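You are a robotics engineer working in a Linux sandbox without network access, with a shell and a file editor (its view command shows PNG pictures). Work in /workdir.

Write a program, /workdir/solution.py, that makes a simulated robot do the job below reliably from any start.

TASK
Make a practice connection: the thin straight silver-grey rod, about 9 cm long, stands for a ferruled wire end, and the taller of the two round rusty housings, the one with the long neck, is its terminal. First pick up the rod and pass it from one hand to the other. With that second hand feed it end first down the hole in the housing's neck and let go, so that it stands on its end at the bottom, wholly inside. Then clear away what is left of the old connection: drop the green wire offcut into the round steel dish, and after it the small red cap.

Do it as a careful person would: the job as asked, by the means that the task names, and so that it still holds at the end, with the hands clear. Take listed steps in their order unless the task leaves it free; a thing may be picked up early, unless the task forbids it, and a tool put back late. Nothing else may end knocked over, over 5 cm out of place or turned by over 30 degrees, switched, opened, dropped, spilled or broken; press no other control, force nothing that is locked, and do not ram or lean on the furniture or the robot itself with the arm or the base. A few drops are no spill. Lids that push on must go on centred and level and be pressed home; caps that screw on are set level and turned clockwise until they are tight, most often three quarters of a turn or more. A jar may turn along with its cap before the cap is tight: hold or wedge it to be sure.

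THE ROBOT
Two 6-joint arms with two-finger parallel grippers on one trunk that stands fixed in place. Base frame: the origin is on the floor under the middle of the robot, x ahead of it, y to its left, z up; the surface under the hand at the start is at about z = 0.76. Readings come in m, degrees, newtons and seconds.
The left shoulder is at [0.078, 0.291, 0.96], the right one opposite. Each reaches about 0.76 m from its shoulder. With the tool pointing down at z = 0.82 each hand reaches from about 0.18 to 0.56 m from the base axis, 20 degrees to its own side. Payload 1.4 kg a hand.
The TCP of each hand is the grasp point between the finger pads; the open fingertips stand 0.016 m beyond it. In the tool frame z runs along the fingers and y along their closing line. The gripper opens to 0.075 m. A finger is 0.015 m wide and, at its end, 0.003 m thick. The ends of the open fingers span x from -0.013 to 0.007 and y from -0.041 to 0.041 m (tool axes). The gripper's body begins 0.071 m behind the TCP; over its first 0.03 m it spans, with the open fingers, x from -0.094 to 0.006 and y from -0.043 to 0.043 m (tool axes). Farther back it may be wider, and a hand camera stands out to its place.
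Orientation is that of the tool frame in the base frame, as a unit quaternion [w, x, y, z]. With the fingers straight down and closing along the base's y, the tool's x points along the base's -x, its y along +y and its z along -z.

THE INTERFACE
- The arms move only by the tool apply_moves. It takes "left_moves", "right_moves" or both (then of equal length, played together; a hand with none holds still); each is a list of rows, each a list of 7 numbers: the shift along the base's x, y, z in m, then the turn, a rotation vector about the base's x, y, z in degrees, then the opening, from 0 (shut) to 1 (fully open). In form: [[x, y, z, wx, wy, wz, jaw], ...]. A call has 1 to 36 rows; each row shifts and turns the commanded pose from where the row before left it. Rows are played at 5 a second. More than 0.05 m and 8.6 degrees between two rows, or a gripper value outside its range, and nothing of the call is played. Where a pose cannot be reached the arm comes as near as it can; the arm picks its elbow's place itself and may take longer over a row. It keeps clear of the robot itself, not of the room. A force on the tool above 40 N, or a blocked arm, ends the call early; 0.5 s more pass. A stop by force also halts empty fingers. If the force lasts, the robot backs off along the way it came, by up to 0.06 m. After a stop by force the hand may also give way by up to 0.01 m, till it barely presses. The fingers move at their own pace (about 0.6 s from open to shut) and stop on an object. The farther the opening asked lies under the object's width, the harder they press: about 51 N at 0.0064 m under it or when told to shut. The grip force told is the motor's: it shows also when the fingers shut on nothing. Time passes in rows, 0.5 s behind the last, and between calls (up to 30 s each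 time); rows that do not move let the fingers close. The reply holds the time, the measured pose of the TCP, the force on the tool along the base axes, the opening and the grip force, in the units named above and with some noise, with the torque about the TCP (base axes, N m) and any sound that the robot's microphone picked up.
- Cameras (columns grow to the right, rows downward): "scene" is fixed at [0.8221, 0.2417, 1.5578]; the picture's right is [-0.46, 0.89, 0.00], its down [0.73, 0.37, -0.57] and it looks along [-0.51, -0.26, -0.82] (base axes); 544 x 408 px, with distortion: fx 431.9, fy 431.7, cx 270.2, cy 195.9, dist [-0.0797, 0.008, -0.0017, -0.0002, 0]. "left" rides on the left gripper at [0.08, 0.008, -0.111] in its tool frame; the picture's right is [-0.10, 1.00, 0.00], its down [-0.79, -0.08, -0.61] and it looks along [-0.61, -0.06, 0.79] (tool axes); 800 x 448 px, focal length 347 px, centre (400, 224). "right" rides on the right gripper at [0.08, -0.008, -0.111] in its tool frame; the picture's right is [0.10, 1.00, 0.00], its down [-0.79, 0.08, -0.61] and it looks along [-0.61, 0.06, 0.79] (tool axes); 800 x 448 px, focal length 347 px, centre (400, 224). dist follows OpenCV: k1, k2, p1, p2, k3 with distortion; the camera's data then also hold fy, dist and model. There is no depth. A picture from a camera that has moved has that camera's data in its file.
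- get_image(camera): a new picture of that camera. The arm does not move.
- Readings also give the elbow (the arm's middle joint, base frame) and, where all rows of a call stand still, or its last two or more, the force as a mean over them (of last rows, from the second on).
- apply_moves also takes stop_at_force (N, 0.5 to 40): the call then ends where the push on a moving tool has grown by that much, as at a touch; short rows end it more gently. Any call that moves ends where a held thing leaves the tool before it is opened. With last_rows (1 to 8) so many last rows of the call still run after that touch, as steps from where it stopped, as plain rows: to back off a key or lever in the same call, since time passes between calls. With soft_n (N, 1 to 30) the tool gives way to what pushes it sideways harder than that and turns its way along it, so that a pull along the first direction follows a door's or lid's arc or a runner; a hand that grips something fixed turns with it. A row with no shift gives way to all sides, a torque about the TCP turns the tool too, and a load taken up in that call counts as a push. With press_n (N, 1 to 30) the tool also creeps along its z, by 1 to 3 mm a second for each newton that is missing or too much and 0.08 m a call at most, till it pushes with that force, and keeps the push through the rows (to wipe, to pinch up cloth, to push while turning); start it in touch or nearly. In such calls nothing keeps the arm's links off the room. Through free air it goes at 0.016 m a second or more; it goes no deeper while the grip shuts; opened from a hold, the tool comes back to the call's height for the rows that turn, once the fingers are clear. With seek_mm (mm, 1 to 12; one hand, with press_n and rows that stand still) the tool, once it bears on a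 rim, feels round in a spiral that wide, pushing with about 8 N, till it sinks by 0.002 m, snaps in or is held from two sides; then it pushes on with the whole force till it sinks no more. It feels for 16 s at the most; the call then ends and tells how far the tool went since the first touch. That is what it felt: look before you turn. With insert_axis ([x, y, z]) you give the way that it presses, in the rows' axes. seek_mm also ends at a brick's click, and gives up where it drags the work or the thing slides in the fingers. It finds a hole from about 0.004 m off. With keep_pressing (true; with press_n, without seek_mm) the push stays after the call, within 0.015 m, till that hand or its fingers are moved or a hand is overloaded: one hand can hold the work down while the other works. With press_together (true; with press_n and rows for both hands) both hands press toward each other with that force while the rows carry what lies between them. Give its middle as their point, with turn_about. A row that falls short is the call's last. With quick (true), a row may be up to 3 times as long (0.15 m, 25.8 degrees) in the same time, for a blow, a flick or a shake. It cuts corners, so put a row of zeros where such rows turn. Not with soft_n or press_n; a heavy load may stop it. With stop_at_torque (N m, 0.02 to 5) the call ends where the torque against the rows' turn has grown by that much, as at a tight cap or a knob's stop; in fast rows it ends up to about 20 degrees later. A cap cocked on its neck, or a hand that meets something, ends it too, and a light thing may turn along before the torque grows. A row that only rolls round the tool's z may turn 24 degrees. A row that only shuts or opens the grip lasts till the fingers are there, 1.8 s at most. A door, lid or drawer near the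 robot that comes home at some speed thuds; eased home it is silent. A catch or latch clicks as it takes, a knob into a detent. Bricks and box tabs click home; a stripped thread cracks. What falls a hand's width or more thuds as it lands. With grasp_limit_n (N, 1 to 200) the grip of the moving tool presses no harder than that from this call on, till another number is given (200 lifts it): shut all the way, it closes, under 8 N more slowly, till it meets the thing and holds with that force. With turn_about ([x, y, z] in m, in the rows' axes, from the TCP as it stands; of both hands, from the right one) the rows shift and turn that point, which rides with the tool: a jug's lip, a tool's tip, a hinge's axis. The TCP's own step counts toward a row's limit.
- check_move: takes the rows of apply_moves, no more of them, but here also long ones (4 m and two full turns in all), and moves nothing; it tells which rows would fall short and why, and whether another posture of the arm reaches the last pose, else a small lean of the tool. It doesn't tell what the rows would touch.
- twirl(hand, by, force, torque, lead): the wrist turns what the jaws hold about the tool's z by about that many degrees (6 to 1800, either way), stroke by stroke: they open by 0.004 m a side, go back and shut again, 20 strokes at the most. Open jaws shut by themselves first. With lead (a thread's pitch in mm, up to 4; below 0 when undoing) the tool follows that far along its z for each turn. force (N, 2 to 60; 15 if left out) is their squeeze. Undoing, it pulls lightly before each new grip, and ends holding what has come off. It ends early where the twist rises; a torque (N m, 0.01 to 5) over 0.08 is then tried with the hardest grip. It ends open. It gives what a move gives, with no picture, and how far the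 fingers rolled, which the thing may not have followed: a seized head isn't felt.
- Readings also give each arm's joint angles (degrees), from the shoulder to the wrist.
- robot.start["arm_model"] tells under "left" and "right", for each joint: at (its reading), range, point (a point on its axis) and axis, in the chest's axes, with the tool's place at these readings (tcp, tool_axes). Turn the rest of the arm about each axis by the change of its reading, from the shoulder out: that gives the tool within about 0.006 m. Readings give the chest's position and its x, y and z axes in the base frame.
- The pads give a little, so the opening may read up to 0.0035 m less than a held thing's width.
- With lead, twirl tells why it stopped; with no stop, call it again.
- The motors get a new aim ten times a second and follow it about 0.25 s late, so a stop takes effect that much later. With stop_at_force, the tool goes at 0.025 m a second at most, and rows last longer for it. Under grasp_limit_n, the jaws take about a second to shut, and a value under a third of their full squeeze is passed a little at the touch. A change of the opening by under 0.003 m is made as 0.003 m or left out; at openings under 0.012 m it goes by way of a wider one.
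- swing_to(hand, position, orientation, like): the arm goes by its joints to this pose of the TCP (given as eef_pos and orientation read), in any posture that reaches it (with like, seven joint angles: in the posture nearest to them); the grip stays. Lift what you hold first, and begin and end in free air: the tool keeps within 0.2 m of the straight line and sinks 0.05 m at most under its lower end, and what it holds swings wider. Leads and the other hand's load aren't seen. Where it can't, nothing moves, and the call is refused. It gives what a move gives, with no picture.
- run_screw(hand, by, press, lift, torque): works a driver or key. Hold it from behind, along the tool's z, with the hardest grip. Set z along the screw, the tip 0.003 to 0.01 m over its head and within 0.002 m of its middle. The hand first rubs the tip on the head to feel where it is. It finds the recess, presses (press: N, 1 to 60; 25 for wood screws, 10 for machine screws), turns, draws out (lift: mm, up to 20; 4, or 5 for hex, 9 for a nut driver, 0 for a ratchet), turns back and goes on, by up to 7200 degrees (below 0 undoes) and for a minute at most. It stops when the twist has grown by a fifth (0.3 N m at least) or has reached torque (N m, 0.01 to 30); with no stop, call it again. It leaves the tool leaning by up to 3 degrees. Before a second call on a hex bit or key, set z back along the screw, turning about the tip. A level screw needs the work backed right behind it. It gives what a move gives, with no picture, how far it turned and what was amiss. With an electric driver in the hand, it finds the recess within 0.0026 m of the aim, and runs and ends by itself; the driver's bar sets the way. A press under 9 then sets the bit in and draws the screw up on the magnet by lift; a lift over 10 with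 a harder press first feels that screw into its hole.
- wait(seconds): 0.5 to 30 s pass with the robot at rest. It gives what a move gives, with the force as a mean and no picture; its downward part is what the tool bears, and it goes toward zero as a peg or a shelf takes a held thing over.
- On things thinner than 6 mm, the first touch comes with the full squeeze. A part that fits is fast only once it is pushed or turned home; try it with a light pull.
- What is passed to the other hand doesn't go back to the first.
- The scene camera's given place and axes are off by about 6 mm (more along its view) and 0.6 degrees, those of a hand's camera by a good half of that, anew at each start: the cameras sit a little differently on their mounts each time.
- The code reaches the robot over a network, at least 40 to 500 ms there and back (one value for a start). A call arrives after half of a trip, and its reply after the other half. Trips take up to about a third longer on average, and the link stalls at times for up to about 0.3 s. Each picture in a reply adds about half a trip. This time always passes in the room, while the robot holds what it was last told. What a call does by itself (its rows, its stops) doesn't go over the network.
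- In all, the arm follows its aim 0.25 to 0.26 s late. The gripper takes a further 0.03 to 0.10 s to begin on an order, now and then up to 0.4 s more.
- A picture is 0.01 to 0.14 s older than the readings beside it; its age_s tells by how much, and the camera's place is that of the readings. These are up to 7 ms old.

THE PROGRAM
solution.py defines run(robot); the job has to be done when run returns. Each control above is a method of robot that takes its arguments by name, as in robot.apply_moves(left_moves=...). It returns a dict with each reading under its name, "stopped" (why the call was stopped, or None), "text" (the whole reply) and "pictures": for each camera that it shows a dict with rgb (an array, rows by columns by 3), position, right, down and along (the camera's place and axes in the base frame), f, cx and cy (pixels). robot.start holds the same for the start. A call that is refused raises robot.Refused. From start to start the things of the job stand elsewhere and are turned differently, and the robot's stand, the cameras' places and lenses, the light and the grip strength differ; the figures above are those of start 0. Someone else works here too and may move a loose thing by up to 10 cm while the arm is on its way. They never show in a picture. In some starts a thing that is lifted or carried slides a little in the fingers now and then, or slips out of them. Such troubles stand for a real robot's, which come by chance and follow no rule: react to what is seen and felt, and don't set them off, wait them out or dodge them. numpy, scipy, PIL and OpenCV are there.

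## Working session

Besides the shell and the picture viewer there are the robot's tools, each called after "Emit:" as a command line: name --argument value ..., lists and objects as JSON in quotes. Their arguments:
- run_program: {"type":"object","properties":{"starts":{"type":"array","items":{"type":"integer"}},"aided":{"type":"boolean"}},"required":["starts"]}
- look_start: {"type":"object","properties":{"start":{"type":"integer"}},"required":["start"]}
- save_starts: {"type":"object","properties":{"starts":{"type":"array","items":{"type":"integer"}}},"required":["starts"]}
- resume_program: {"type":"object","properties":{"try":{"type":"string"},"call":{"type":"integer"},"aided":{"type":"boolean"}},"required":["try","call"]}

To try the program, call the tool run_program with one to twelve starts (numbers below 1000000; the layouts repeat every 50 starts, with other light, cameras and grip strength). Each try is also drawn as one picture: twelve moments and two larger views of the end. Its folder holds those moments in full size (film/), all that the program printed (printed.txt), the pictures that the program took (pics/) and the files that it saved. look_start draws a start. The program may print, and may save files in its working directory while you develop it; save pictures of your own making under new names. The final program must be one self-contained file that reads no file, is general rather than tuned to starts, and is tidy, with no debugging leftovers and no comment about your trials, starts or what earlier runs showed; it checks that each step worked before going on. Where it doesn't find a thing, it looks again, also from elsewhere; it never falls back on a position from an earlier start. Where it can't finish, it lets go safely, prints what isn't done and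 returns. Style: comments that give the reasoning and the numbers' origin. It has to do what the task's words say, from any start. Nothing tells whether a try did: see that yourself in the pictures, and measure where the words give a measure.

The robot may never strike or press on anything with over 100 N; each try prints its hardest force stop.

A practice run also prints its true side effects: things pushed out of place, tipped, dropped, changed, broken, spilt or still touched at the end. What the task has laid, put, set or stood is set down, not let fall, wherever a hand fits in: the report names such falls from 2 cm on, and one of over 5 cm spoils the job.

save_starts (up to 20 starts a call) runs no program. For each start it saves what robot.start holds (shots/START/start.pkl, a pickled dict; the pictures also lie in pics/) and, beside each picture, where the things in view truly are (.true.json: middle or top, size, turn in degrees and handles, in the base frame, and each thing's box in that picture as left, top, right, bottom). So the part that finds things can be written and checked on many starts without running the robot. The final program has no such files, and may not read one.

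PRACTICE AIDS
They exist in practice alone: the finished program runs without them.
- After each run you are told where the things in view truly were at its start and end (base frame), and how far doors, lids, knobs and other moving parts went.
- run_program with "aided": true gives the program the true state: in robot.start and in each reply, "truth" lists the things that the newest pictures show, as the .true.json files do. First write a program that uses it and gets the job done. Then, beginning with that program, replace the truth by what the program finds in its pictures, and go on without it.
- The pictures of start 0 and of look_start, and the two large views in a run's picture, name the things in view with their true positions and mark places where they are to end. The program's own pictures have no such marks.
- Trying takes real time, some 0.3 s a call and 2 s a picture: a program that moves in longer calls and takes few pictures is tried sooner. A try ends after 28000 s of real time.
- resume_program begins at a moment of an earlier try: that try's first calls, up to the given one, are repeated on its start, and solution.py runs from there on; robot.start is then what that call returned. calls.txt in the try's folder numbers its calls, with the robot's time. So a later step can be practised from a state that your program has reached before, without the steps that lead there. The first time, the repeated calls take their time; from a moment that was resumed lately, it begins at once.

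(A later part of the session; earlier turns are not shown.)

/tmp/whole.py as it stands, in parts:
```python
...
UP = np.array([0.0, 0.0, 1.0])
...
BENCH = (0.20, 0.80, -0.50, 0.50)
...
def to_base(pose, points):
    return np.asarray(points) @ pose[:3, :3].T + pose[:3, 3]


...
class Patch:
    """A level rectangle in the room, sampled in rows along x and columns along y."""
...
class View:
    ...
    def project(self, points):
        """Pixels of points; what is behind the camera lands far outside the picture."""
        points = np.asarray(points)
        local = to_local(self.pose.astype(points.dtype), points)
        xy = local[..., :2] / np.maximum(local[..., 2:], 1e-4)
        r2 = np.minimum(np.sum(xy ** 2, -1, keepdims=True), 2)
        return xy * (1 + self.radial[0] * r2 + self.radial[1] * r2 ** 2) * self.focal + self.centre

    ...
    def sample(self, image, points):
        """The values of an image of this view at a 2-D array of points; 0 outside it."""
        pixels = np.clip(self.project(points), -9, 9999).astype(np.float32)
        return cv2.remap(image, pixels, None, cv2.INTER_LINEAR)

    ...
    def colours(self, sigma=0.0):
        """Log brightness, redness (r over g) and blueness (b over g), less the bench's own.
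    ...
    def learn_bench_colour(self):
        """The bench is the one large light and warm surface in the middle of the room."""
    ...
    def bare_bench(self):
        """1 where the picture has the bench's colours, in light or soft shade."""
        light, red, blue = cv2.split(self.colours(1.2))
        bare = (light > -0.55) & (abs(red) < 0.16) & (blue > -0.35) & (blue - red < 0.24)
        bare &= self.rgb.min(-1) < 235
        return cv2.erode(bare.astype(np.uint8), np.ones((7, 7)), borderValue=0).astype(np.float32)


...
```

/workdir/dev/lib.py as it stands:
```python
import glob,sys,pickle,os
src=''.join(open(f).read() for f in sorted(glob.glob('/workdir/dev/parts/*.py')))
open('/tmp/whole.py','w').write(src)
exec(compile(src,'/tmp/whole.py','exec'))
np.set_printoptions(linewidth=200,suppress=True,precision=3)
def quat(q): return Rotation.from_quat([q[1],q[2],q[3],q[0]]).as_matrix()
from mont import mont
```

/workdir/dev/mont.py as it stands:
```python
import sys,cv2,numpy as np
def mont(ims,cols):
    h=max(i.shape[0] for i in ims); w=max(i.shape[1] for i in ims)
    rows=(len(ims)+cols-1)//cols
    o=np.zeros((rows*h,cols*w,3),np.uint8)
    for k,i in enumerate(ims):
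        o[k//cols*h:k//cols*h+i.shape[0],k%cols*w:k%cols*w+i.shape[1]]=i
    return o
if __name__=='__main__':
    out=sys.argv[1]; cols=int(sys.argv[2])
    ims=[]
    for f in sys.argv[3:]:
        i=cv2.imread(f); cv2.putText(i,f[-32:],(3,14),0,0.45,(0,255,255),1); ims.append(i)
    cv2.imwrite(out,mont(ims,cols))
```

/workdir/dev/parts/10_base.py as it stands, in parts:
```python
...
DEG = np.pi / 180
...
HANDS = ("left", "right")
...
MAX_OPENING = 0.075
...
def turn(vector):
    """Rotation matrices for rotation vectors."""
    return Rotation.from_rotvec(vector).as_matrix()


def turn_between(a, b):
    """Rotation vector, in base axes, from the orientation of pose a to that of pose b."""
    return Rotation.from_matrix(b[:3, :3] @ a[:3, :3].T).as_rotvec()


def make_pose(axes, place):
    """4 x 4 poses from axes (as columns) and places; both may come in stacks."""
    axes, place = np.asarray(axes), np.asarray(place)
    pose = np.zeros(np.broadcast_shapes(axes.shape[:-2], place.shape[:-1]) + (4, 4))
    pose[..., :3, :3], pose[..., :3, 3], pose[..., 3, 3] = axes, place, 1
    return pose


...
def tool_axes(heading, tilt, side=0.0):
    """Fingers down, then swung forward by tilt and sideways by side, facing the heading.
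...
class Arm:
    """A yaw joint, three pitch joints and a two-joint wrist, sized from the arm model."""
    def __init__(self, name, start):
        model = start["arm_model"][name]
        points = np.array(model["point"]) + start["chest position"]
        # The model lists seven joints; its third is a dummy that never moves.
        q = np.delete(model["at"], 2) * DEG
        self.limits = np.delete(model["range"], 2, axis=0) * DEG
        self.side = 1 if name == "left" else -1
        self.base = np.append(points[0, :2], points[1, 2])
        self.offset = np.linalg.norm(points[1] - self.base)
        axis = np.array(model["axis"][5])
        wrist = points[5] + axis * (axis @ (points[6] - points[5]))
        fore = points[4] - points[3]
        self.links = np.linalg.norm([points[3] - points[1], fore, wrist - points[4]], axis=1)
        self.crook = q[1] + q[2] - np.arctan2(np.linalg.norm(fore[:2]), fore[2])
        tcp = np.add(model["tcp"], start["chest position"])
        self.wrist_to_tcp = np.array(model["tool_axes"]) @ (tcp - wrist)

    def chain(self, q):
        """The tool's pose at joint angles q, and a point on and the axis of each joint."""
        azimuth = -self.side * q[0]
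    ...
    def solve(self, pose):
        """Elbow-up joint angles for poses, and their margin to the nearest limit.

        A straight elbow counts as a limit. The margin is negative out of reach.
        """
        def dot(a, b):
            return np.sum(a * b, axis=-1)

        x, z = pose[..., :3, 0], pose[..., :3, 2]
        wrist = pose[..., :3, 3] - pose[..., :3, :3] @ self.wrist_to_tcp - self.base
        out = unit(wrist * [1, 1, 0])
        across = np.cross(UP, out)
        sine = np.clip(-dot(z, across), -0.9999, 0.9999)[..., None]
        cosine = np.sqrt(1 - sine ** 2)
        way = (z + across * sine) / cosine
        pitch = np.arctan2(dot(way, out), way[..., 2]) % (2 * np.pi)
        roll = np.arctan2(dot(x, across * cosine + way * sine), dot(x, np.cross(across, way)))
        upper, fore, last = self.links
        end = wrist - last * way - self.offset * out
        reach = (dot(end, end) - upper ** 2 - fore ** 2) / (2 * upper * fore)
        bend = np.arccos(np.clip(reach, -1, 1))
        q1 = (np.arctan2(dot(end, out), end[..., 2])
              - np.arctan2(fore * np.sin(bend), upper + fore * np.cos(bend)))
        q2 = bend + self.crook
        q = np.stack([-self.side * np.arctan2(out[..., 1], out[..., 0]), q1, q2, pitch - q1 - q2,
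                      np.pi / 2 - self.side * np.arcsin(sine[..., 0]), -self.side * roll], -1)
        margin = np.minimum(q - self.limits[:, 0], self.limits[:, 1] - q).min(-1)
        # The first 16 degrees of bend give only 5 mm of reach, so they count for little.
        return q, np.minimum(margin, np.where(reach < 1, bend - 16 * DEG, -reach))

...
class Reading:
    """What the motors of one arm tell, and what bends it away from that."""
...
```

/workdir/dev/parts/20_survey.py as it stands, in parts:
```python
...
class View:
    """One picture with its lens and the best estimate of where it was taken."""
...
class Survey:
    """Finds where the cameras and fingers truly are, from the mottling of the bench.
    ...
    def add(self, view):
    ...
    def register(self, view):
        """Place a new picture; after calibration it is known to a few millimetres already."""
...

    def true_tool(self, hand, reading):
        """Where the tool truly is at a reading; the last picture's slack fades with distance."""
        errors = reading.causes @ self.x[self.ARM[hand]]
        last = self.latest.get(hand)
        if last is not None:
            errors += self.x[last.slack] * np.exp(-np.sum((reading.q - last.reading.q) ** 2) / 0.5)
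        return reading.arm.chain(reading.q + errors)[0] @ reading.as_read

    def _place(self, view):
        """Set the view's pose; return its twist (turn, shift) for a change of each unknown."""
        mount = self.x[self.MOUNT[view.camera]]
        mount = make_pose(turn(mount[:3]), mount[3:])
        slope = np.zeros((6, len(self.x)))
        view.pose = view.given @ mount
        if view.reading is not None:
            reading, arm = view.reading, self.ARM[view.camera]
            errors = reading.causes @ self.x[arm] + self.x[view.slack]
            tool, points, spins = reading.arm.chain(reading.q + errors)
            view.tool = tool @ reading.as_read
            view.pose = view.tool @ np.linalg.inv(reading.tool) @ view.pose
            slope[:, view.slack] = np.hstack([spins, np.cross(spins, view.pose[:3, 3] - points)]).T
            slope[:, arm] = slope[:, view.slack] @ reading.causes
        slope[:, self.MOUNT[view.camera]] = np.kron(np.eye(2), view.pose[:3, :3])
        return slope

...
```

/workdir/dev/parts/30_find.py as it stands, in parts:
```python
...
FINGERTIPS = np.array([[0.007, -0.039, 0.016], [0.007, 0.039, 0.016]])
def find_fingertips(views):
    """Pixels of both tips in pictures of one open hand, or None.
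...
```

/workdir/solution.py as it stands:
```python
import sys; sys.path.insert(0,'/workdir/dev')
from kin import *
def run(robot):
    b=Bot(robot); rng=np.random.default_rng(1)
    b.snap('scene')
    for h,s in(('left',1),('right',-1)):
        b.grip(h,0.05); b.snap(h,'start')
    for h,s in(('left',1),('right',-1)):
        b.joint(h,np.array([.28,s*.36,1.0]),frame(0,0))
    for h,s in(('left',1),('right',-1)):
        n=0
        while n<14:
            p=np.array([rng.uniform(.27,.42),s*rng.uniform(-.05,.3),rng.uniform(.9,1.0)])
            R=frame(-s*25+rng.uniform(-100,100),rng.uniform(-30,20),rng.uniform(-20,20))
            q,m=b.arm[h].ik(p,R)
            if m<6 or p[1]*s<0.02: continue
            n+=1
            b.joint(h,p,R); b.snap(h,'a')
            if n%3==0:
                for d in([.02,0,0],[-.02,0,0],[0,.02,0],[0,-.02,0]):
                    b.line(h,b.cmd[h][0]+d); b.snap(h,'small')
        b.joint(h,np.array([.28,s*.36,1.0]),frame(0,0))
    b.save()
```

```bash
cd /workdir; sed -i 's/FINGERTIPS = np.array.*/FINGERTIPS = np.array([[0.0065, -0.039, 0.014], [0.0065, 0.039, 0.014]])/' dev/parts/30_find.py
python3 - <<'E'
import re
p='/workdir/dev/parts/10_base.py'; s=open(p).read()
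s=s.replace('''        self.wrist_to_tcp = np.array(model["tool_axes"]) @ (tcp - wrist)
''','''        self.wrist_to_tcp = np.array(model["tool_axes"]) @ (tcp - wrist)
        # True angles less the readings, once calibrated; the limits hold for the readings.
        self.zero_errors = np.zeros(6)
''')
s=s.replace('''        margin = np.minimum(q - self.limits[:, 0], self.limits[:, 1] - q).min(-1)
''','''        read = q - self.zero_errors
        margin = np.minimum(read - self.limits[:, 0], self.limits[:, 1] - read).min(-1)
''')
open(p,'w').write(s)
p='/workdir/dev/parts/20_survey.py'; s=open(p).read()
a=s.index('    def true_tool'); b=s.index('    def _place')
s=s[:a]+'''    def joint_errors(self, hand, reading):
        """True joint angles less the read ones; the last picture's slack fades with distance."""
        errors = reading.causes @ self.x[self.ARM[hand]]
        last = self.latest.get(hand)
        if last is not None:
            errors += self.x[last.slack] * np.exp(-np.sum((reading.q - last.reading.q) ** 2) / 0.5)
        return errors

'''+s[b:]
open(p,'w').write(s)
E
cat > dev/parts/40_rig.py <<'E'


# ---------------------------------------------------------------- moving the arms

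class Stopped(Exception):
    """The robot ended a move early."""


class Rig:
    """Moves the hands to true poses and keeps the calibration up to date."""

    # A joint sticks until its command leads by about this much.
    FRICTION = DEG * np.array([0.2, 0.5, 0.45, 0.3, 0.3, 0.25])

    def __init__(self, robot):
        self.robot, self.state = robot, robot.start
        self.arms = {hand: Arm(hand, robot.start) for hand in HANDS}
        # Rows are steps from the commanded pose, which the robot does not report.
        self.commanded = {hand: self._read_pose(hand) for hand in HANDS}
        self.opening = {hand: robot.start[hand + "_opening"] for hand in HANDS}
        self.survey = Survey()

    def _read_pose(self, hand):
        w, x, y, z = self.state[hand + "_orientation"]
        return make_pose(Rotation.from_quat([x, y, z, w]).as_matrix(), self.state[hand + "_eef_pos"])

    def reading(self, hand):
        q = np.delete(self.state[hand + "_joint angles"], 2) * DEG
        return Reading(self.arms[hand], q, self._read_pose(hand), self.commanded[hand])

    def tool(self, hand):
        """The true pose of the TCP."""
        reading = self.reading(hand)
        q = reading.q + self.survey.joint_errors(hand, reading)
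        return reading.arm.chain(q)[0] @ reading.as_read

    def picture(self, camera):
        """A new picture, not yet registered."""
        if camera == "scene":
            return View(camera, self.robot.get_image(camera=camera)["pictures"][camera])
        # The picture is older than the readings, so the arm has to be at rest.
        self.state = self.robot.wait(seconds=0.5)
        picture = self.robot.get_image(camera=camera)["pictures"][camera]
        return View(camera, picture, self.reading(camera))

    def look(self, camera):
        view = self.picture(camera)
        self.survey.register(view)
        return view

    def _play(self, hand, poses, **options):
        """Send the commanded pose through poses, in calls of up to 36 rows."""
        rows, last = [], self.commanded[hand]
        for pose in poses:
            step = np.append((pose - last)[:3, 3], turn_between(last, pose) / DEG)
            # A row may be 0.05 m and 8.6 degrees long.
            count = 1 + int(max(np.linalg.norm(step[:3]) / 0.045, np.linalg.norm(step[3:]) / 8))
            rows += [[*(step / count).tolist(), self.opening[hand] / MAX_OPENING]] * count
            last = pose
        self.commanded[hand] = last
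        for first in range(0, len(rows), 36):
            self.state = self.robot.apply_moves(**{hand + "_moves": rows[first:first + 36]}, **options)
            if self.state["stopped"]:
                reason = self.state["stopped"]
                self._find_command(hand)
                raise Stopped(reason)

    def _find_command(self, hand):
        """After a stop the command is unknown; a swing to where the hand is sets it anew."""
        self.commanded[hand] = self._read_pose(hand)
        try:
            self.state = self.robot.swing_to(hand=hand, position=self.state[hand + "_eef_pos"],
                                             orientation=self.state[hand + "_orientation"])
        except self.robot.Refused:
            pass

    def follow(self, hand, path):
        """Take the tool through true poses, each joint's command leading it by its friction."""
        arm, now = self.arms[hand], self.reading(hand)
        last = arm.solve(now.tool)[0]
        lead = arm.solve(self.commanded[hand])[0] - last
        last = last + self.survey.joint_errors(hand, now)
        poses = []
        for pose in path:
            q = arm.solve(pose)[0]
            way = np.sign(q - last) * (abs(q - last) > 0.04 * DEG)
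            # A joint that goes on the same way keeps a larger lead that it has needed.
            keep = np.clip(lead * way, self.FRICTION, 4 * self.FRICTION)
            lead = np.where(way != 0, way * keep, lead)
            there = Reading(arm, q - arm.zero_errors, pose, arm.chain(q - arm.zero_errors + lead)[0])
            poses.append(arm.chain(q - self.survey.joint_errors(hand, there) + lead)[0])
            last = q
        self._play(hand, poses)

    def line(self, hand, goal, step=0.015):
        """Move straight to a true pose; rows of this length are played at five a second."""
        start = self.tool(hand)
        shift, spin = (goal - start)[:3, 3], turn_between(start, goal)
        count = 1 + int(max(np.linalg.norm(shift) / step, np.linalg.norm(spin) / (5 * DEG)))
        parts = np.arange(1, count + 1)[:, None] / count
        self.follow(hand, make_pose(turn(parts * spin) @ start[:3, :3], start[:3, 3] + parts * shift))

    def settle(self, hand, goal, tolerance=0.001, tries=5):
        """Nudge the tool until it rests at a true pose; return what is still missing."""
        for _ in range(tries):
            if np.linalg.norm((goal - self.tool(hand))[:3, 3]) < tolerance:
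                break
            self.line(hand, goal)
        return (goal - self.tool(hand))[:3, 3]

    def grip(self, hand, opening, force=200):
        self.opening[hand] = opening
        self._play(hand, [self.commanded[hand]], grasp_limit_n=force)

    def joint_path(self, hand, start, goal):
        """Poses along an even turn of the joints, which stays within their limits."""
        arm = self.arms[hand]
        first, last = arm.solve(start)[0], arm.solve(goal)[0]
        count = 2 + int(max(abs(last - first).max() / (5 * DEG),
                            np.linalg.norm((goal - start)[:3, 3]) / 0.025))
        # Eased at both ends, so that nothing held is jerked.
        parts = (1 - np.cos(np.linspace(0, np.pi, count + 2)[1:])) / 2
        return np.array([arm.chain(first + part * (last - first))[0] for part in parts])

    def swing(self, hand, goal):
        self.follow(hand, self.joint_path(hand, self.tool(hand), goal))

    def parking(self, hand):
        """High on the hand's own side, clear of the other arm and of the room's sides."""
        side = self.arms[hand].side
        return make_pose(tool_axes(0, 0), [0.27, 0.34 * side, 1.0])

    def calibrate(self):
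        """Photograph the bench from postures that tell the joints' errors apart."""
        survey, start = self.survey, self.robot.start
        survey.add(View("scene", start["pictures"]["scene"]))
        for hand in HANDS:
            survey.add(View(hand, start["pictures"][hand], self.reading(hand)))
        for hand in HANDS:
            self.swing(hand, self.parking(hand))
        survey.add(self.picture("scene"))
        # x, y to the hand's own side, z; heading to that side, tilt and side swing in degrees.
        # All keep the hand 6 cm or more above the tall housing, the highest thing in reach.
        tour = ((0.42, 0.24, 0.98, 0, 12, 0), (0.44, 0.17, 0.96, 55, 0, -14),
                (0.43, 0.10, 0.97, -25, 25, 0), (0.33, 0.08, 0.97, -25, -8, 0),
                (0.42, 0.20, 0.96, -105, 0, 12))
        for hand in HANDS:
            side = self.arms[hand].side
            self.grip(hand, MAX_OPENING)
            views = []
            for x, y, z, heading, tilt, swing in tour:
                axes = tool_axes(side * heading * DEG, tilt * DEG, side * swing * DEG)
                self.swing(hand, make_pose(axes, [x, side * y, z]))
                views.append(self.picture(hand))
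                survey.add(views[-1])
            tips = find_fingertips(views)
            if tips is not None:
                survey.fingertips[hand] = (views[0], FINGERTIPS, tips)
            self.swing(hand, self.parking(hand))
        survey.calibrate()
        for hand in HANDS:
            self.arms[hand].zero_errors = survey.x[survey.ARM[hand]][:6].copy()
E
cat > /tmp/t.py <<'E'
import sys; sys.path.insert(0,'/workdir/dev')
from lib import *
d=pickle.load(open('/workdir/shots/0/start.pkl','rb'))
for h in HANDS:
  A=Arm(h,d); s=A.side
  for x,y,z,he,t,sw in ((0.27,.34,1,0,0,0),(0.42, 0.24, 0.98, 0, 12, 0), (0.44, 0.17, 0.96, 55, 0, -14),(0.44, 0.17, 0.96, 55, 0, 14),
                (0.43, 0.10, 0.97, -25, 25, 0), (0.33, 0.08, 0.97, -25, -8, 0),
                (0.42, 0.20, 0.96, -105, 0, 12),(0.42, 0.20, 0.96, -105, 0, -12)):
    T=make_pose(tool_axes(s*he*DEG,t*DEG,s*sw*DEG),[x,s*y,z]); q,m=A.solve(T); print(h,(q/DEG).round(),(m/DEG).round(1),T[:3,2], abs(A.chain(q)[0]-T).max().round(4))
E
python3 /tmp/t.py
```

```text
left [ -9.  -3. 103.  80.  90.  -9.] 8.0 [ 0.  0. -1.] 0.0
left [ 9. 19. 81. 68. 92.  9.] 20.3 [ 0.208  0.    -0.978] 0.0
left [11. 20. 87. 60. 84. 66.] 27.9 [ 0.198 -0.139 -0.97 ] 0.0
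left [ 15.  52.  35. 106.  95.  71.] -17.8 [-0.198  0.139 -0.97 ] 0.0
left [29. 19. 85. 51. 92.  3.] 37.4 [ 0.383 -0.179 -0.906] 0.0
left [37. 35. 63. 90. 88. 12.] -2.0 [-0.126  0.059 -0.99 ] 0.0
left [ 23.  12.  97.  59.  92. -82.] 28.9 [ 0.201 -0.054 -0.978] 0.0
left [ 22.  36.  63.  93.  89. -84.] -5.0 [-0.201  0.054 -0.978] 0.0
right [ -9.  -3. 103.  80.  90.  -9.] 8.0 [ 0.  0. -1.] 0.0
right [ 9. 19. 81. 68. 92.  9.] 20.3 [ 0.208  0.    -0.978] 0.0
right [11. 20. 87. 60. 84. 66.] 27.9 [ 0.198  0.139 -0.97 ] 0.0
right [ 15.  52.  35. 106.  95.  71.] -17.8 [-0.198 -0.139 -0.97 ] 0.0
right [29. 19. 85. 51. 92.  3.] 37.4 [ 0.383  0.179 -0.906] 0.0
right [37. 35. 63. 90. 88. 12.] -2.0 [-0.126 -0.059 -0.99 ] 0.0
right [ 23.  12.  97.  59.  92. -82.] 28.9 [ 0.201  0.054 -0.978] 0.0
right [ 22.  36.  63.  93.  89. -84.] -5.0 [-0.201 -0.054 -0.978] 0.0
```

```bash
cd /workdir; sed -i 's/(0.33, 0.08, 0.97, -25, -8, 0)/(0.31, 0.09, 0.96, -30, 0, 0)/' dev/parts/40_rig.py
cat > dev/rec.py <<'E'


# ======== dev only
import pickle, traceback, time
np.set_printoptions(linewidth=200, suppress=True, precision=4)
VIEWS = []; CALLS = []; RIGS = []
_vinit = View.__init__
def _vi(self, *a, **k):
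    _vinit(self, *a, **k); self.tag = ' < '.join(f.name for f in reversed(traceback.extract_stack()[-7:-1]) if f.name not in ('picture', 'look', 'run', '_run', '<module>')); self.call = len(CALLS)
    self.truth = CALLS[-1][2].get('truth') if CALLS else None; self.tools = {h: RIGS[0].tool(h) for h in HANDS} if RIGS else None; VIEWS.append(self)
View.__init__ = _vi
_rinit = Rig.__init__
def _ri(self, *a, **k):
    _rinit(self, *a, **k); RIGS.append(self)
Rig.__init__ = _ri
class Rec:
    def __init__(s, r): s._r = r; s.start = r.start; s.Refused = r.Refused
    def __getattr__(s, n):
        def f(**k):
            try: o = getattr(s._r, n)(**k)
            except s.Refused as e: print('   [refused', len(CALLS), n, e, ']'); raise
            CALLS.append((n, k, {a: b for a, b in o.items() if a != 'pictures'}))
            if o.get('stopped'): print('   [stopped', len(CALLS), n, o['stopped'], ']')
            for key in o:
                if 'sound' in key or 'short' in key or 'heard' in key: print('   [note', len(CALLS), key, o[key], ']')
            return o
        return f
def truth(name):
    for c in reversed(CALLS):
        for t in c[2].get('truth') or []:
            if name in t['name']: return t
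_run = run
def run(robot):
    t0 = time.time()
    try: _run(Rec(robot))
    finally:
        out = []
        for v in VIEWS:
            d = {k: x for k, x in v.__dict__.items() if k not in ('rgb', 'bare', 'reading')}
            d['png'] = cv2.imencode('.png', v.rgb)[1]
            if v.reading is not None: d['rd'] = {k: x for k, x in v.reading.__dict__.items() if k != 'arm'}
            out.append(d)
        st = {k: x for k, x in robot.start.items() if k != 'pictures'}
        sv = RIGS[0].survey if RIGS else None
        pickle.dump(dict(views=out, calls=CALLS, start=st, x=sv and sv.x, tips=sv and {h: t[2] for h, t in sv.fingertips.items()}, extra=globals().get('EXTRA')), open('log.pkl', 'wb'))
        print('[real s', round(time.time() - t0), 'pictures', len(VIEWS), ']')
E
cat >> dev/lib.py <<'E'
def load(run):
    D=pickle.load(open(f'/workdir/runs/{run}/log.pkl','rb')); V=[]
    arms={h:Arm(h,D['start']) for h in HANDS}
    for d in D['views']:
        v=View.__new__(View); v.__dict__.update(d); v.rgb=cv2.imdecode(d['png'],1); v.reading=None
        if 'rd' in d:
            v.reading=Reading.__new__(Reading); v.reading.__dict__.update(d['rd']); v.reading.arm=arms[v.camera]
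        if v.bench_colour is None: v.learn_bench_colour()
        v.bare=v.bare_bench().astype(np.uint8); V.append(v)
    D['V']=V; D['arms']=arms
    return D
def bgr(v): return np.ascontiguousarray(v.rgb[...,::-1])
E
cat > dev/build.sh <<'E'
#!/bin/bash
# build.sh [experiment.py] : dev build with recorder; "final" : clean build
cd /workdir
if [ "$1" = final ]; then cat dev/parts/*.py > solution.py; else cat dev/parts/*.py $1 dev/rec.py > solution.py; fi
python3 -m py_compile solution.py && wc -l solution.py
E
chmod +x dev/build.sh
cat > dev/exp2.py <<'E'

def run(robot):
    rig=Rig(robot); rig.calibrate(); S=rig.survey
    for h in HANDS: print(h,(S.x[S.ARM[h]]/DEG).round(2),S.x[S.MOUNT[h]][:3]/DEG,S.x[S.MOUNT[h]][3:]*1e3, h in S.fingertips)
    # profile pictures
    for h,o,s in(('left','right',1),('right','left',-1)):
        rig.grip(h,0.0); rig.swing(h,make_pose(tool_axes(0,0),[.38,.0,.93])); rig.look(h)
        rig.grip(o,0.0)
        for y,z,t,x in((-.16,.99,30,.33),(-.12,.97,40,.33)):
            T=make_pose(tool_axes(s*85*DEG,t*DEG),[x,s*y,z]); print('margin',rig.arms[o].solve(T)[1]/DEG)
            rig.swing(o,T); rig.look(o)
        rig.swing(o,rig.parking(o)); rig.swing(h,rig.parking(h))
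    for h,s in(('right',-1),('left',1)):
      rig.grip(h,0.012)
      for tilt in(0,30,-15):
        R=tool_axes(0,tilt*DEG); p=np.array([.37,s*.33,.76])
        low=np.array([0,0,.016])
        T=lambda dz:make_pose(R,p+dz*UP-R@low)
        rig.swing(h,T(.1)); rig.line(h,T(.02)); rig.look(h)
        for dz in(.01,.006,.004,.002,0,-.002,-.004):
            rig.line(h,T(dz)); e=(rig.tool(h)-T(dz))[:3,3]
            if dz>0.003: rig.settle(h,T(dz))
            print(h,tilt,dz,'first',(e*1e3).round(1),'tip',((to_base(rig.tool(h),low)-p)*1e3).round(1),rig.state[h+'_ft_force'])
        v=rig.look(h); print('   seen tip',((to_base(v.tool,low)-p)*1e3).round(1),(S.x[v.slack]/DEG).round(2))
        rig.line(h,T(.1))
      rig.swing(h,rig.parking(h))
E
dev/build.sh dev/exp2.py
```

```text
712 solution.py
```

Emit:
run_program --starts '[0]' --aided true

```text
start 0: the program ran to its end; ended at 308 s after 206 calls; force stops 0; side effects: none; picture: runs/005_start0/film.png
truly, at the start (base frame, m): welding rod stub middle [0.424, -0.209, 0.762], turned 68.0 degrees; green wire offcut middle [0.567, 0.207, 0.762], turned -87.0 degrees; steel parts dish middle [0.367, 0.185, 0.781], turned -6.0 degrees; red thread cap middle [0.376, -0.052, 0.768], turned 113.0 degrees; nut middle [0.325, 0.169, 0.778], turned -6.0 degrees; nut middle [0.387, 0.183, 0.778], turned -6.0 degrees; tall bearing housing middle [0.56, 0.0, 0.819], turned -90.0 degrees; yellow cold chisel middle [0.621, -0.185, 0.771], turned 62.0 degrees
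truly, at the end (base frame, m): welding rod stub middle [0.424, -0.209, 0.762], turned 68.0 degrees; tall housing bush top [0.56, 0.0, 0.76], turned -115.0 degrees; green wire offcut middle [0.567, 0.207, 0.762], turned -87.0 degrees; steel parts dish middle [0.367, 0.185, 0.781], turned -6.0 degrees; red thread cap middle [0.376, -0.052, 0.768], turned 113.0 degrees; nut middle [0.325, 0.169, 0.778], turned -6.0 degrees; nut middle [0.387, 0.183, 0.778], turned -6.0 degrees; short bearing housing middle [0.605, 0.411, 0.794], turned -43.0 degrees; slatted gate leaf middle [0.364, -0.691, 1.186], turned to 0.0 degrees (shut 0.0, open 170.0); lattice gate middle [0.476, -0.636, 1.183], turned to 0.0 degrees (shut 32.0, open -35.0)
truly, parts that move: lattice gate turns from 32 (shut) to -35 (open) degrees: 0 at the start, 0 to 0 on the way, 0 at the end; slatted gate leaf turns from 0 (shut) to 170 (open) degrees: 0 at the start, 0 to 0 on the way, 0 at the end
 first [-0.9 -0.9  6.3] tip [-0.9 -1.   2.3] [-10.4, 0.6, 24.7]
   seen tip [-1.1 -1.3  2.3] [ 0.01 -0.02  0.05  0.   -0.07  0.02]
right -15 0.01 first [-0.3  0.3 -0.6] tip [-0.2  0.3  9.4] [-0.2, 0.4, 2.5]
right -15 0.006 first [ 1.3 -0.5 -0.3] tip [-0.   0.6  5.4] [4.2, 0.3, -0.1]
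right -15 0.004 first [-0.3 -0.2  0.7] tip [-0.2 -0.2  4.7] [-0.2, -0.3, 0.8]
right -15 0.002 first [ 0.4 -0.2 -0.5] tip [ 0.4 -0.2  1.5] [-2.7, 0.8, 0.8]
right -15 0 first [ 0.8 -0.4  0.8] tip [ 0.8 -0.4  0.8] [4.7, -0.2, 1.4]
right -15 -0.002 first [ 0.6 -0.4  2.7] tip [ 0.7 -0.4  0.7] [0.9, -0.9, 3.9]
right -15 -0.004 first [0.8 0.  4.4] tip [0.9 0.  0.4] [-0.1, -1.9, 7.2]
   seen tip [1.  0.3 0.5] [ 0.   -0.03 -0.06 -0.15 -0.13 -0.01]
left 0 0.01 first [-2.2  2.7 -1.5] tip [ 0.1 -3.  10.7] [-3.2, 0.6, -0.8]
left 0 0.006 first [0.4 0.2 0.4] tip [0.4 0.2 6.4] [0.0, -0.8, 1.8]
left 0 0.004 first [-1.   0.5 -0.5] tip [-1.4 -0.8  2.9] [-0.8, 0.2, 1.5]
left 0 0.002 first [ 0.8 -0.8 -0.2] tip [ 0.8 -0.7  1.8] [-5.8, 1.2, 1.8]
left 0 0 first [ 2.4 -0.9  0.9] tip [ 2.6 -1.   0.9] [-1.3, -0.5, 1.7]
left 0 -0.002 first [0.7 0.2 0.6] tip [ 0.8  0.3 -1.4] [4.6, -0.1, 3.6]
left 0 -0.004 first [ 0.7 -0.   2.4] tip [ 0.7 -0.1 -1.6] [1.9, -0.1, 4.0]
   seen tip [ 0.3  0.5 -1.4] [ 0.   -0.04 -0.01  0.   -0.06  0.07]
left 30 0.01 first [-2.8  1.  -1.6] tip [-0.4  0.9  9.6] [-2.0, -0.8, 1.9]
left 30 0.006 first [-2.2 -0.2 -1.3] tip [-1.1  0.1  4.5] [-2.1, -1.7, 1.0]
left 30 0.004 first [-1.8  0.5 -1.3] tip [1.9 1.  5.3] [0.3, 1.7, -1.8]
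left 30 0.002 first [1.  1.2 1.8] tip [1.1 1.3 3.8] [-0.6, 0.0, 2.6]
left 30 0 first [ 0.4 -0.2  2.2] tip [ 0.5 -0.3  2.2] [-1.5, 2.3, 9.8]
left 30 -0.002 first [0.3 0.1 4. ] tip [0.4 0.1 2. ] [-6.7, 0.8, 14.5]
left 30 -0.004 first [ 0.4 -0.   5.9] tip [ 0.5 -0.   1.9] [-11.8, 1.7, 22.6]
   seen tip [ 0.5 -0.4  2.1] [ 0.   -0.04  0.01 -0.03 -0.11  0.11]
left -15 0.01 first [-1.8  0.5 -2.1] tip [-0.2  0.7  9.3] [-3.6, -1.1, 1.0]
left -15 0.006 first [-0.4  1.8 -0.7] tip [-0.5 -0.2  5.8] [-4.3, -0.1, 0.9]
left -15 0.004 first [3.7 0.5 0.1] tip [0.1 0.  3.5] [-0.7, 0.2, -2.5]
left -15 0.002 first [-1.5  0.8 -0.3] tip [-1.5  0.7  1.7] [1.0, -0.4, 0.1]
left -15 0 first [-1.   0.4  1.3] tip [-1.   0.4  1.3] [-2.2, 0.0, -0.2]
left -15 -0.002 first [-0.9 -0.1  2.9] tip [-0.9 -0.2  0.9] [-3.2, 0.5, 2.5]
left -15 -0.004 first [-0.2  0.4  4.8] tip [-0.3  0.5  0.8] [1.2, 0.7, 3.8]
   seen tip [-1.8  1.6  0.9] [-0.02 -0.04 -0.01  0.09 -0.05  0.06]
[real s 224 pictures 32 ]
```

```bash
cd /workdir; head -26 runs/005_start0/printed.txt; cat > /tmp/t.py <<'E'
import sys; sys.path.insert(0,'/workdir/dev')
from lib import *
D=load('005_start0'); V=D['V']
ims=[]
for i,o in((15,'left'),(16,'left'),(18,'right'),(19,'right')):
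    v=V[i]; im=cv2.resize(bgr(v),None,fx=1,fy=1); T=v.tools[o]
    for P in([0,0,0],[.007,0,.016],[-.013,0,.016],[-.094,0,-.071],[.006,0,-.071],[.08,0,-.111]):
        cv2.circle(im,tuple(np.round(v.project(to_base(T,P))).astype(int)),2,(0,255,0),-1)
    ims.append(im); print(i,v.camera)
cv2.imwrite('/workdir/view/a.png',mont(ims,2))
E
python3 /tmp/t.py
```

```text
left [-0.27 -0.3   0.23 -2.75 -0.56  1.85  0.    0.03  0.02  0.42  0.41  0.01 -0.16 -0.    0.    0.04  0.05  0.03] [ 0.0907  0.3842 -0.2728] [-0.3508  2.2218 -6.3393] True
right [ 0.25  0.11 -0.53 -2.25  0.84 -0.11  0.    0.02  0.01  0.39  0.41  0.01 -0.17  0.   -0.   -0.    0.07  0.03] [-0.0363 -0.2813 -0.1465] [ 2.7252 -0.096  -5.7142] True
margin 22.137004674377902
margin 37.0133140079234
margin 21.6541395612008
margin 36.53711603023488
right 0 0.01 first [-1.6  0.1 -0.6] tip [ 1.5  0.  10.3] [-2.9, -0.8, 1.6]
right 0 0.006 first [-0.2  1.8  0.4] tip [-2.4  1.   6.1] [2.7, 1.1, -2.6]
right 0 0.004 first [1.1 0.2 0.7] tip [ 0.5 -0.6  4. ] [-3.8, 0.0, 1.1]
right 0 0.002 first [ 0.2  0.8 -0. ] tip [0.1 0.8 2. ] [1.2, -1.5, 1.7]
right 0 0 first [-0.5  0.  -0.3] tip [-0.5 -0.  -0.3] [1.4, 0.7, 1.5]
right 0 -0.002 first [0.4 0.2 1.6] tip [ 0.4  0.2 -0.4] [-5.1, 0.4, 0.6]
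right 0 -0.004 first [ 0.8 -0.3  3.3] tip [ 0.9 -0.3 -0.7] [1.6, -0.1, 5.6]
   seen tip [ 0.4 -0.1 -0.4] [ 0.02 -0.03 -0.03  0.09 -0.29  0.06]
right 30 0.01 first [-1.8 -1.  -1.5] tip [-0.4  0.6  9.9] [0.3, 0.6, 2.3]
right 30 0.006 first [-2.2 -1.2 -1.2] tip [-1.2  1.1  5.2] [0.8, 0.8, -3.5]
right 30 0.004 first [ 0.1 -0.5  0.4] tip [ 0.  -0.6  4.4] [-3.1, -0.5, -1.0]
right 30 0.002 first [-0.3  0.1  0.8] tip [-0.3  0.1  2.8] [-3.0, -1.2, 7.3]
right 30 0 first [-0.6 -0.6  2.6] tip [-0.6 -0.6  2.5] [-2.5, 0.3, 9.4]
right 30 -0.002 first [-0.8 -1.   4.4] tip [-0.8 -1.1  2.4] [-6.1, -2.4, 16.3]
right 30 -0.004 first [-0.9 -0.9  6.3] tip [-0.9 -1.   2.3] [-10.4, 0.6, 24.7]
   seen tip [-1.1 -1.3  2.3] [ 0.01 -0.02  0.05  0.   -0.07  0.02]
right -15 0.01 first [-0.3  0.3 -0.6] tip [-0.2  0.3  9.4] [-0.2, 0.4, 2.5]
right -15 0.006 first [ 1.3 -0.5 -0.3] tip [-0.   0.6  5.4] [4.2, 0.3, -0.1]
right -15 0.004 first [-0.3 -0.2  0.7] tip [-0.2 -0.2  4.7] [-0.2, -0.3, 0.8]
right -15 0.002 first [ 0.4 -0.2 -0.5] tip [ 0.4 -0.2  1.5] [-2.7, 0.8, 0.8]
15 right
16 right
18 left
19 left
```

View /workdir/view/a.png

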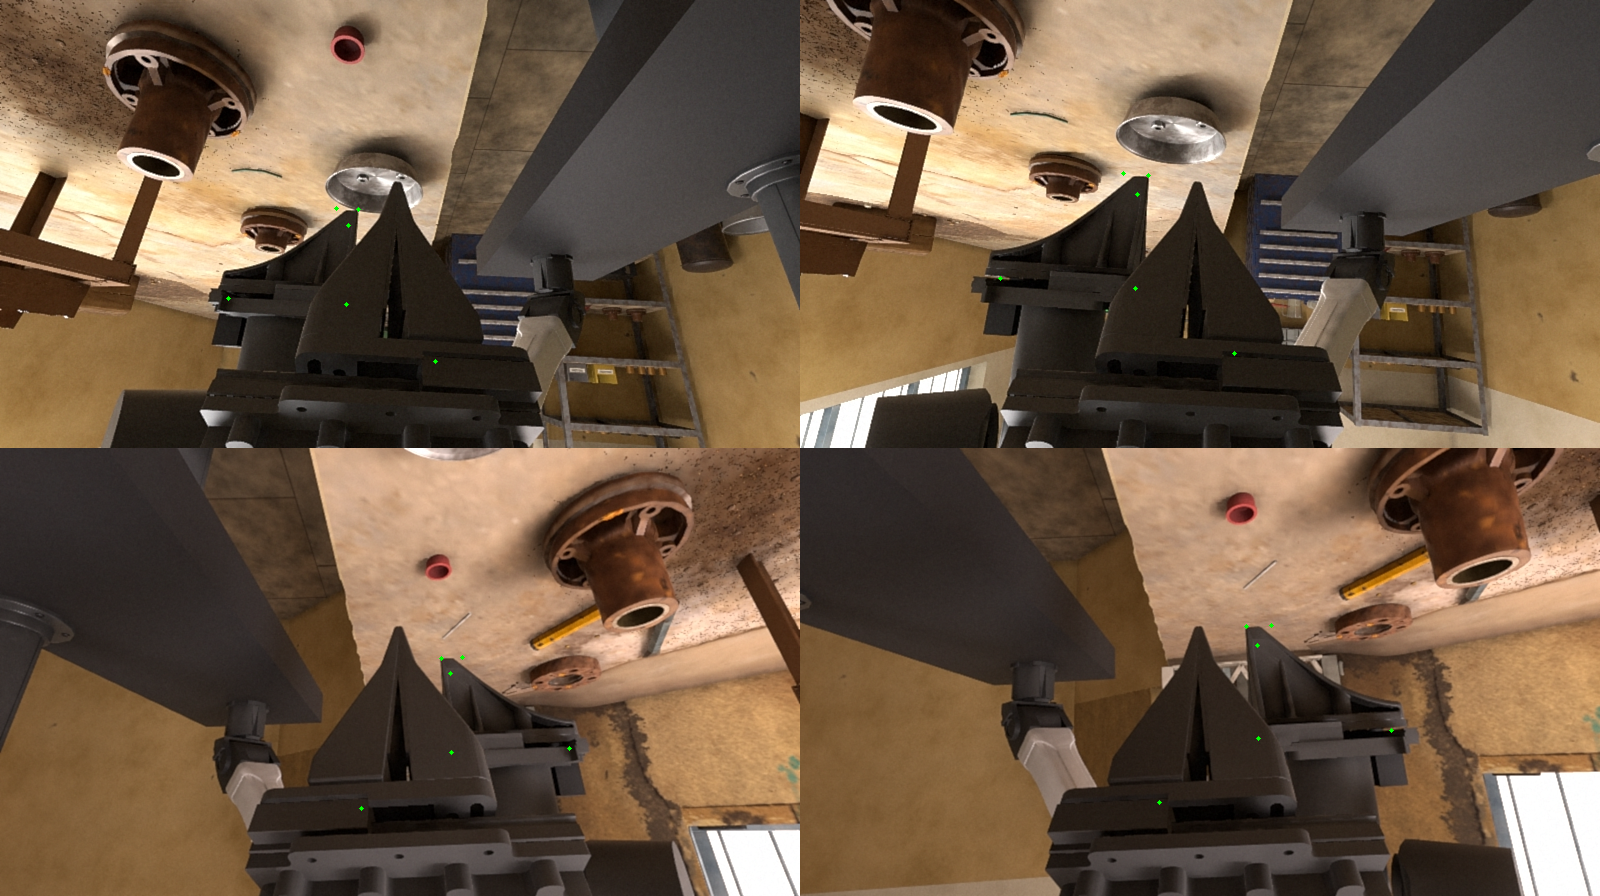

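```bash
cd /workdir; cat > /tmp/t.py <<'E'
import sys; sys.path.insert(0,'/workdir/dev')
from lib import *
D=load('005_start0'); V=D['V']
ims=[]
for i,o in((16,'left'),(19,'right')):
    v=V[i]; T=v.tools[o]; k=5000
    z,x=np.meshgrid(np.arange(-.10,.03,1/k),np.arange(-.11,.03,1/k),indexing='ij')
    im=v.sample(np.clip(bgr(v).astype(np.float32)*1.8,0,255).astype(np.uint8),to_base(T,np.stack([x,0*x,z],-1)))
    for a in np.arange(-.1,.031,.01):
        for b in np.arange(-.1,.031,.01): cv2.circle(im,(int((a+.11)*k),int((b+.1)*k)),3 if abs(a)+abs(b)<1e-6 else 1,(0,255,0),-1)
    ims.append(im)
cv2.imwrite('/workdir/view/a.png',mont(ims,2))
E
python3 /tmp/t.py
```

```text
(no output)
```

View /workdir/view/a.png

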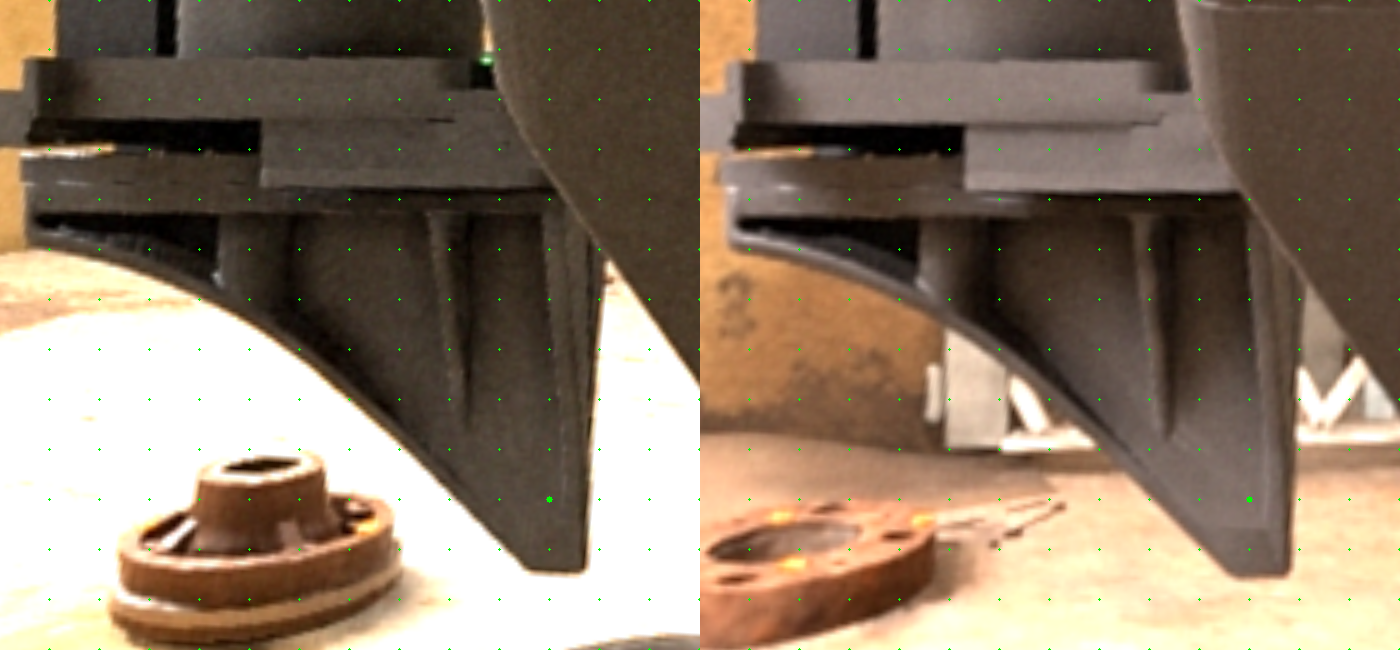

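```bash
cd /workdir
cat > /tmp/t.py <<'E'
import sys; sys.path.insert(0,'/workdir/dev')
from lib import *
import json
D=load('005_start0'); V=D['V']
ims=[]
P=Patch((.52,.60,-.04,.04),.878,.0004)
for i in(0,3,4,5,6,7,8,9,10,11,12,13,15,18):
    im=V[i].sample(bgr(V[i]),P.points)
    for r in(.015,.02,.025,.03): 
        for a in np.arange(0,6.28,.785): cv2.circle(im,(int(100+r/.0004*np.cos(a)),int(100+r/.0004*np.sin(a))),1,(0,255,0))
    ims.append(im)
for s in range(1,15):
    d=pickle.load(open(f'/workdir/shots/{s}/start.pkl','rb')); v=View('scene',d['pictures']['scene'])
    c=[t for t in json.load(open(f'/workdir/shots/{s}/pics/000_scene.true.json'))['things'] if t['name']=='tall bearing housing'][0]['centre']
    P=Patch((c[0]-.04,c[0]+.04,c[1]-.04,c[1]+.04),.878,.0004); ims.append(v.sample(bgr(v),P.points))
cv2.imwrite('/workdir/view/a.png',mont(ims,7))
ims=[]
for i in(3,6,12):
    v=V[i]; P=Patch(BENCH,.76,.002); c=v.sample(v.colours(.7),P.points); f=lambda a:cv2.cvtColor(np.clip(128+a,0,255).astype(np.uint8),8)
    im=v.sample(bgr(v),P.points); b=v.sample(v.bare,P.points); im[(b>0)&(cv2.erode(b,np.ones((3,3)))==0)]=(255,0,0)
    ims+=[im,f(c[...,1]*200),f(c[...,2]*200)]
cv2.imwrite('/workdir/view/b.png',mont(ims,3))
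E
python3 /tmp/t.py
```

```text
(no output)
```

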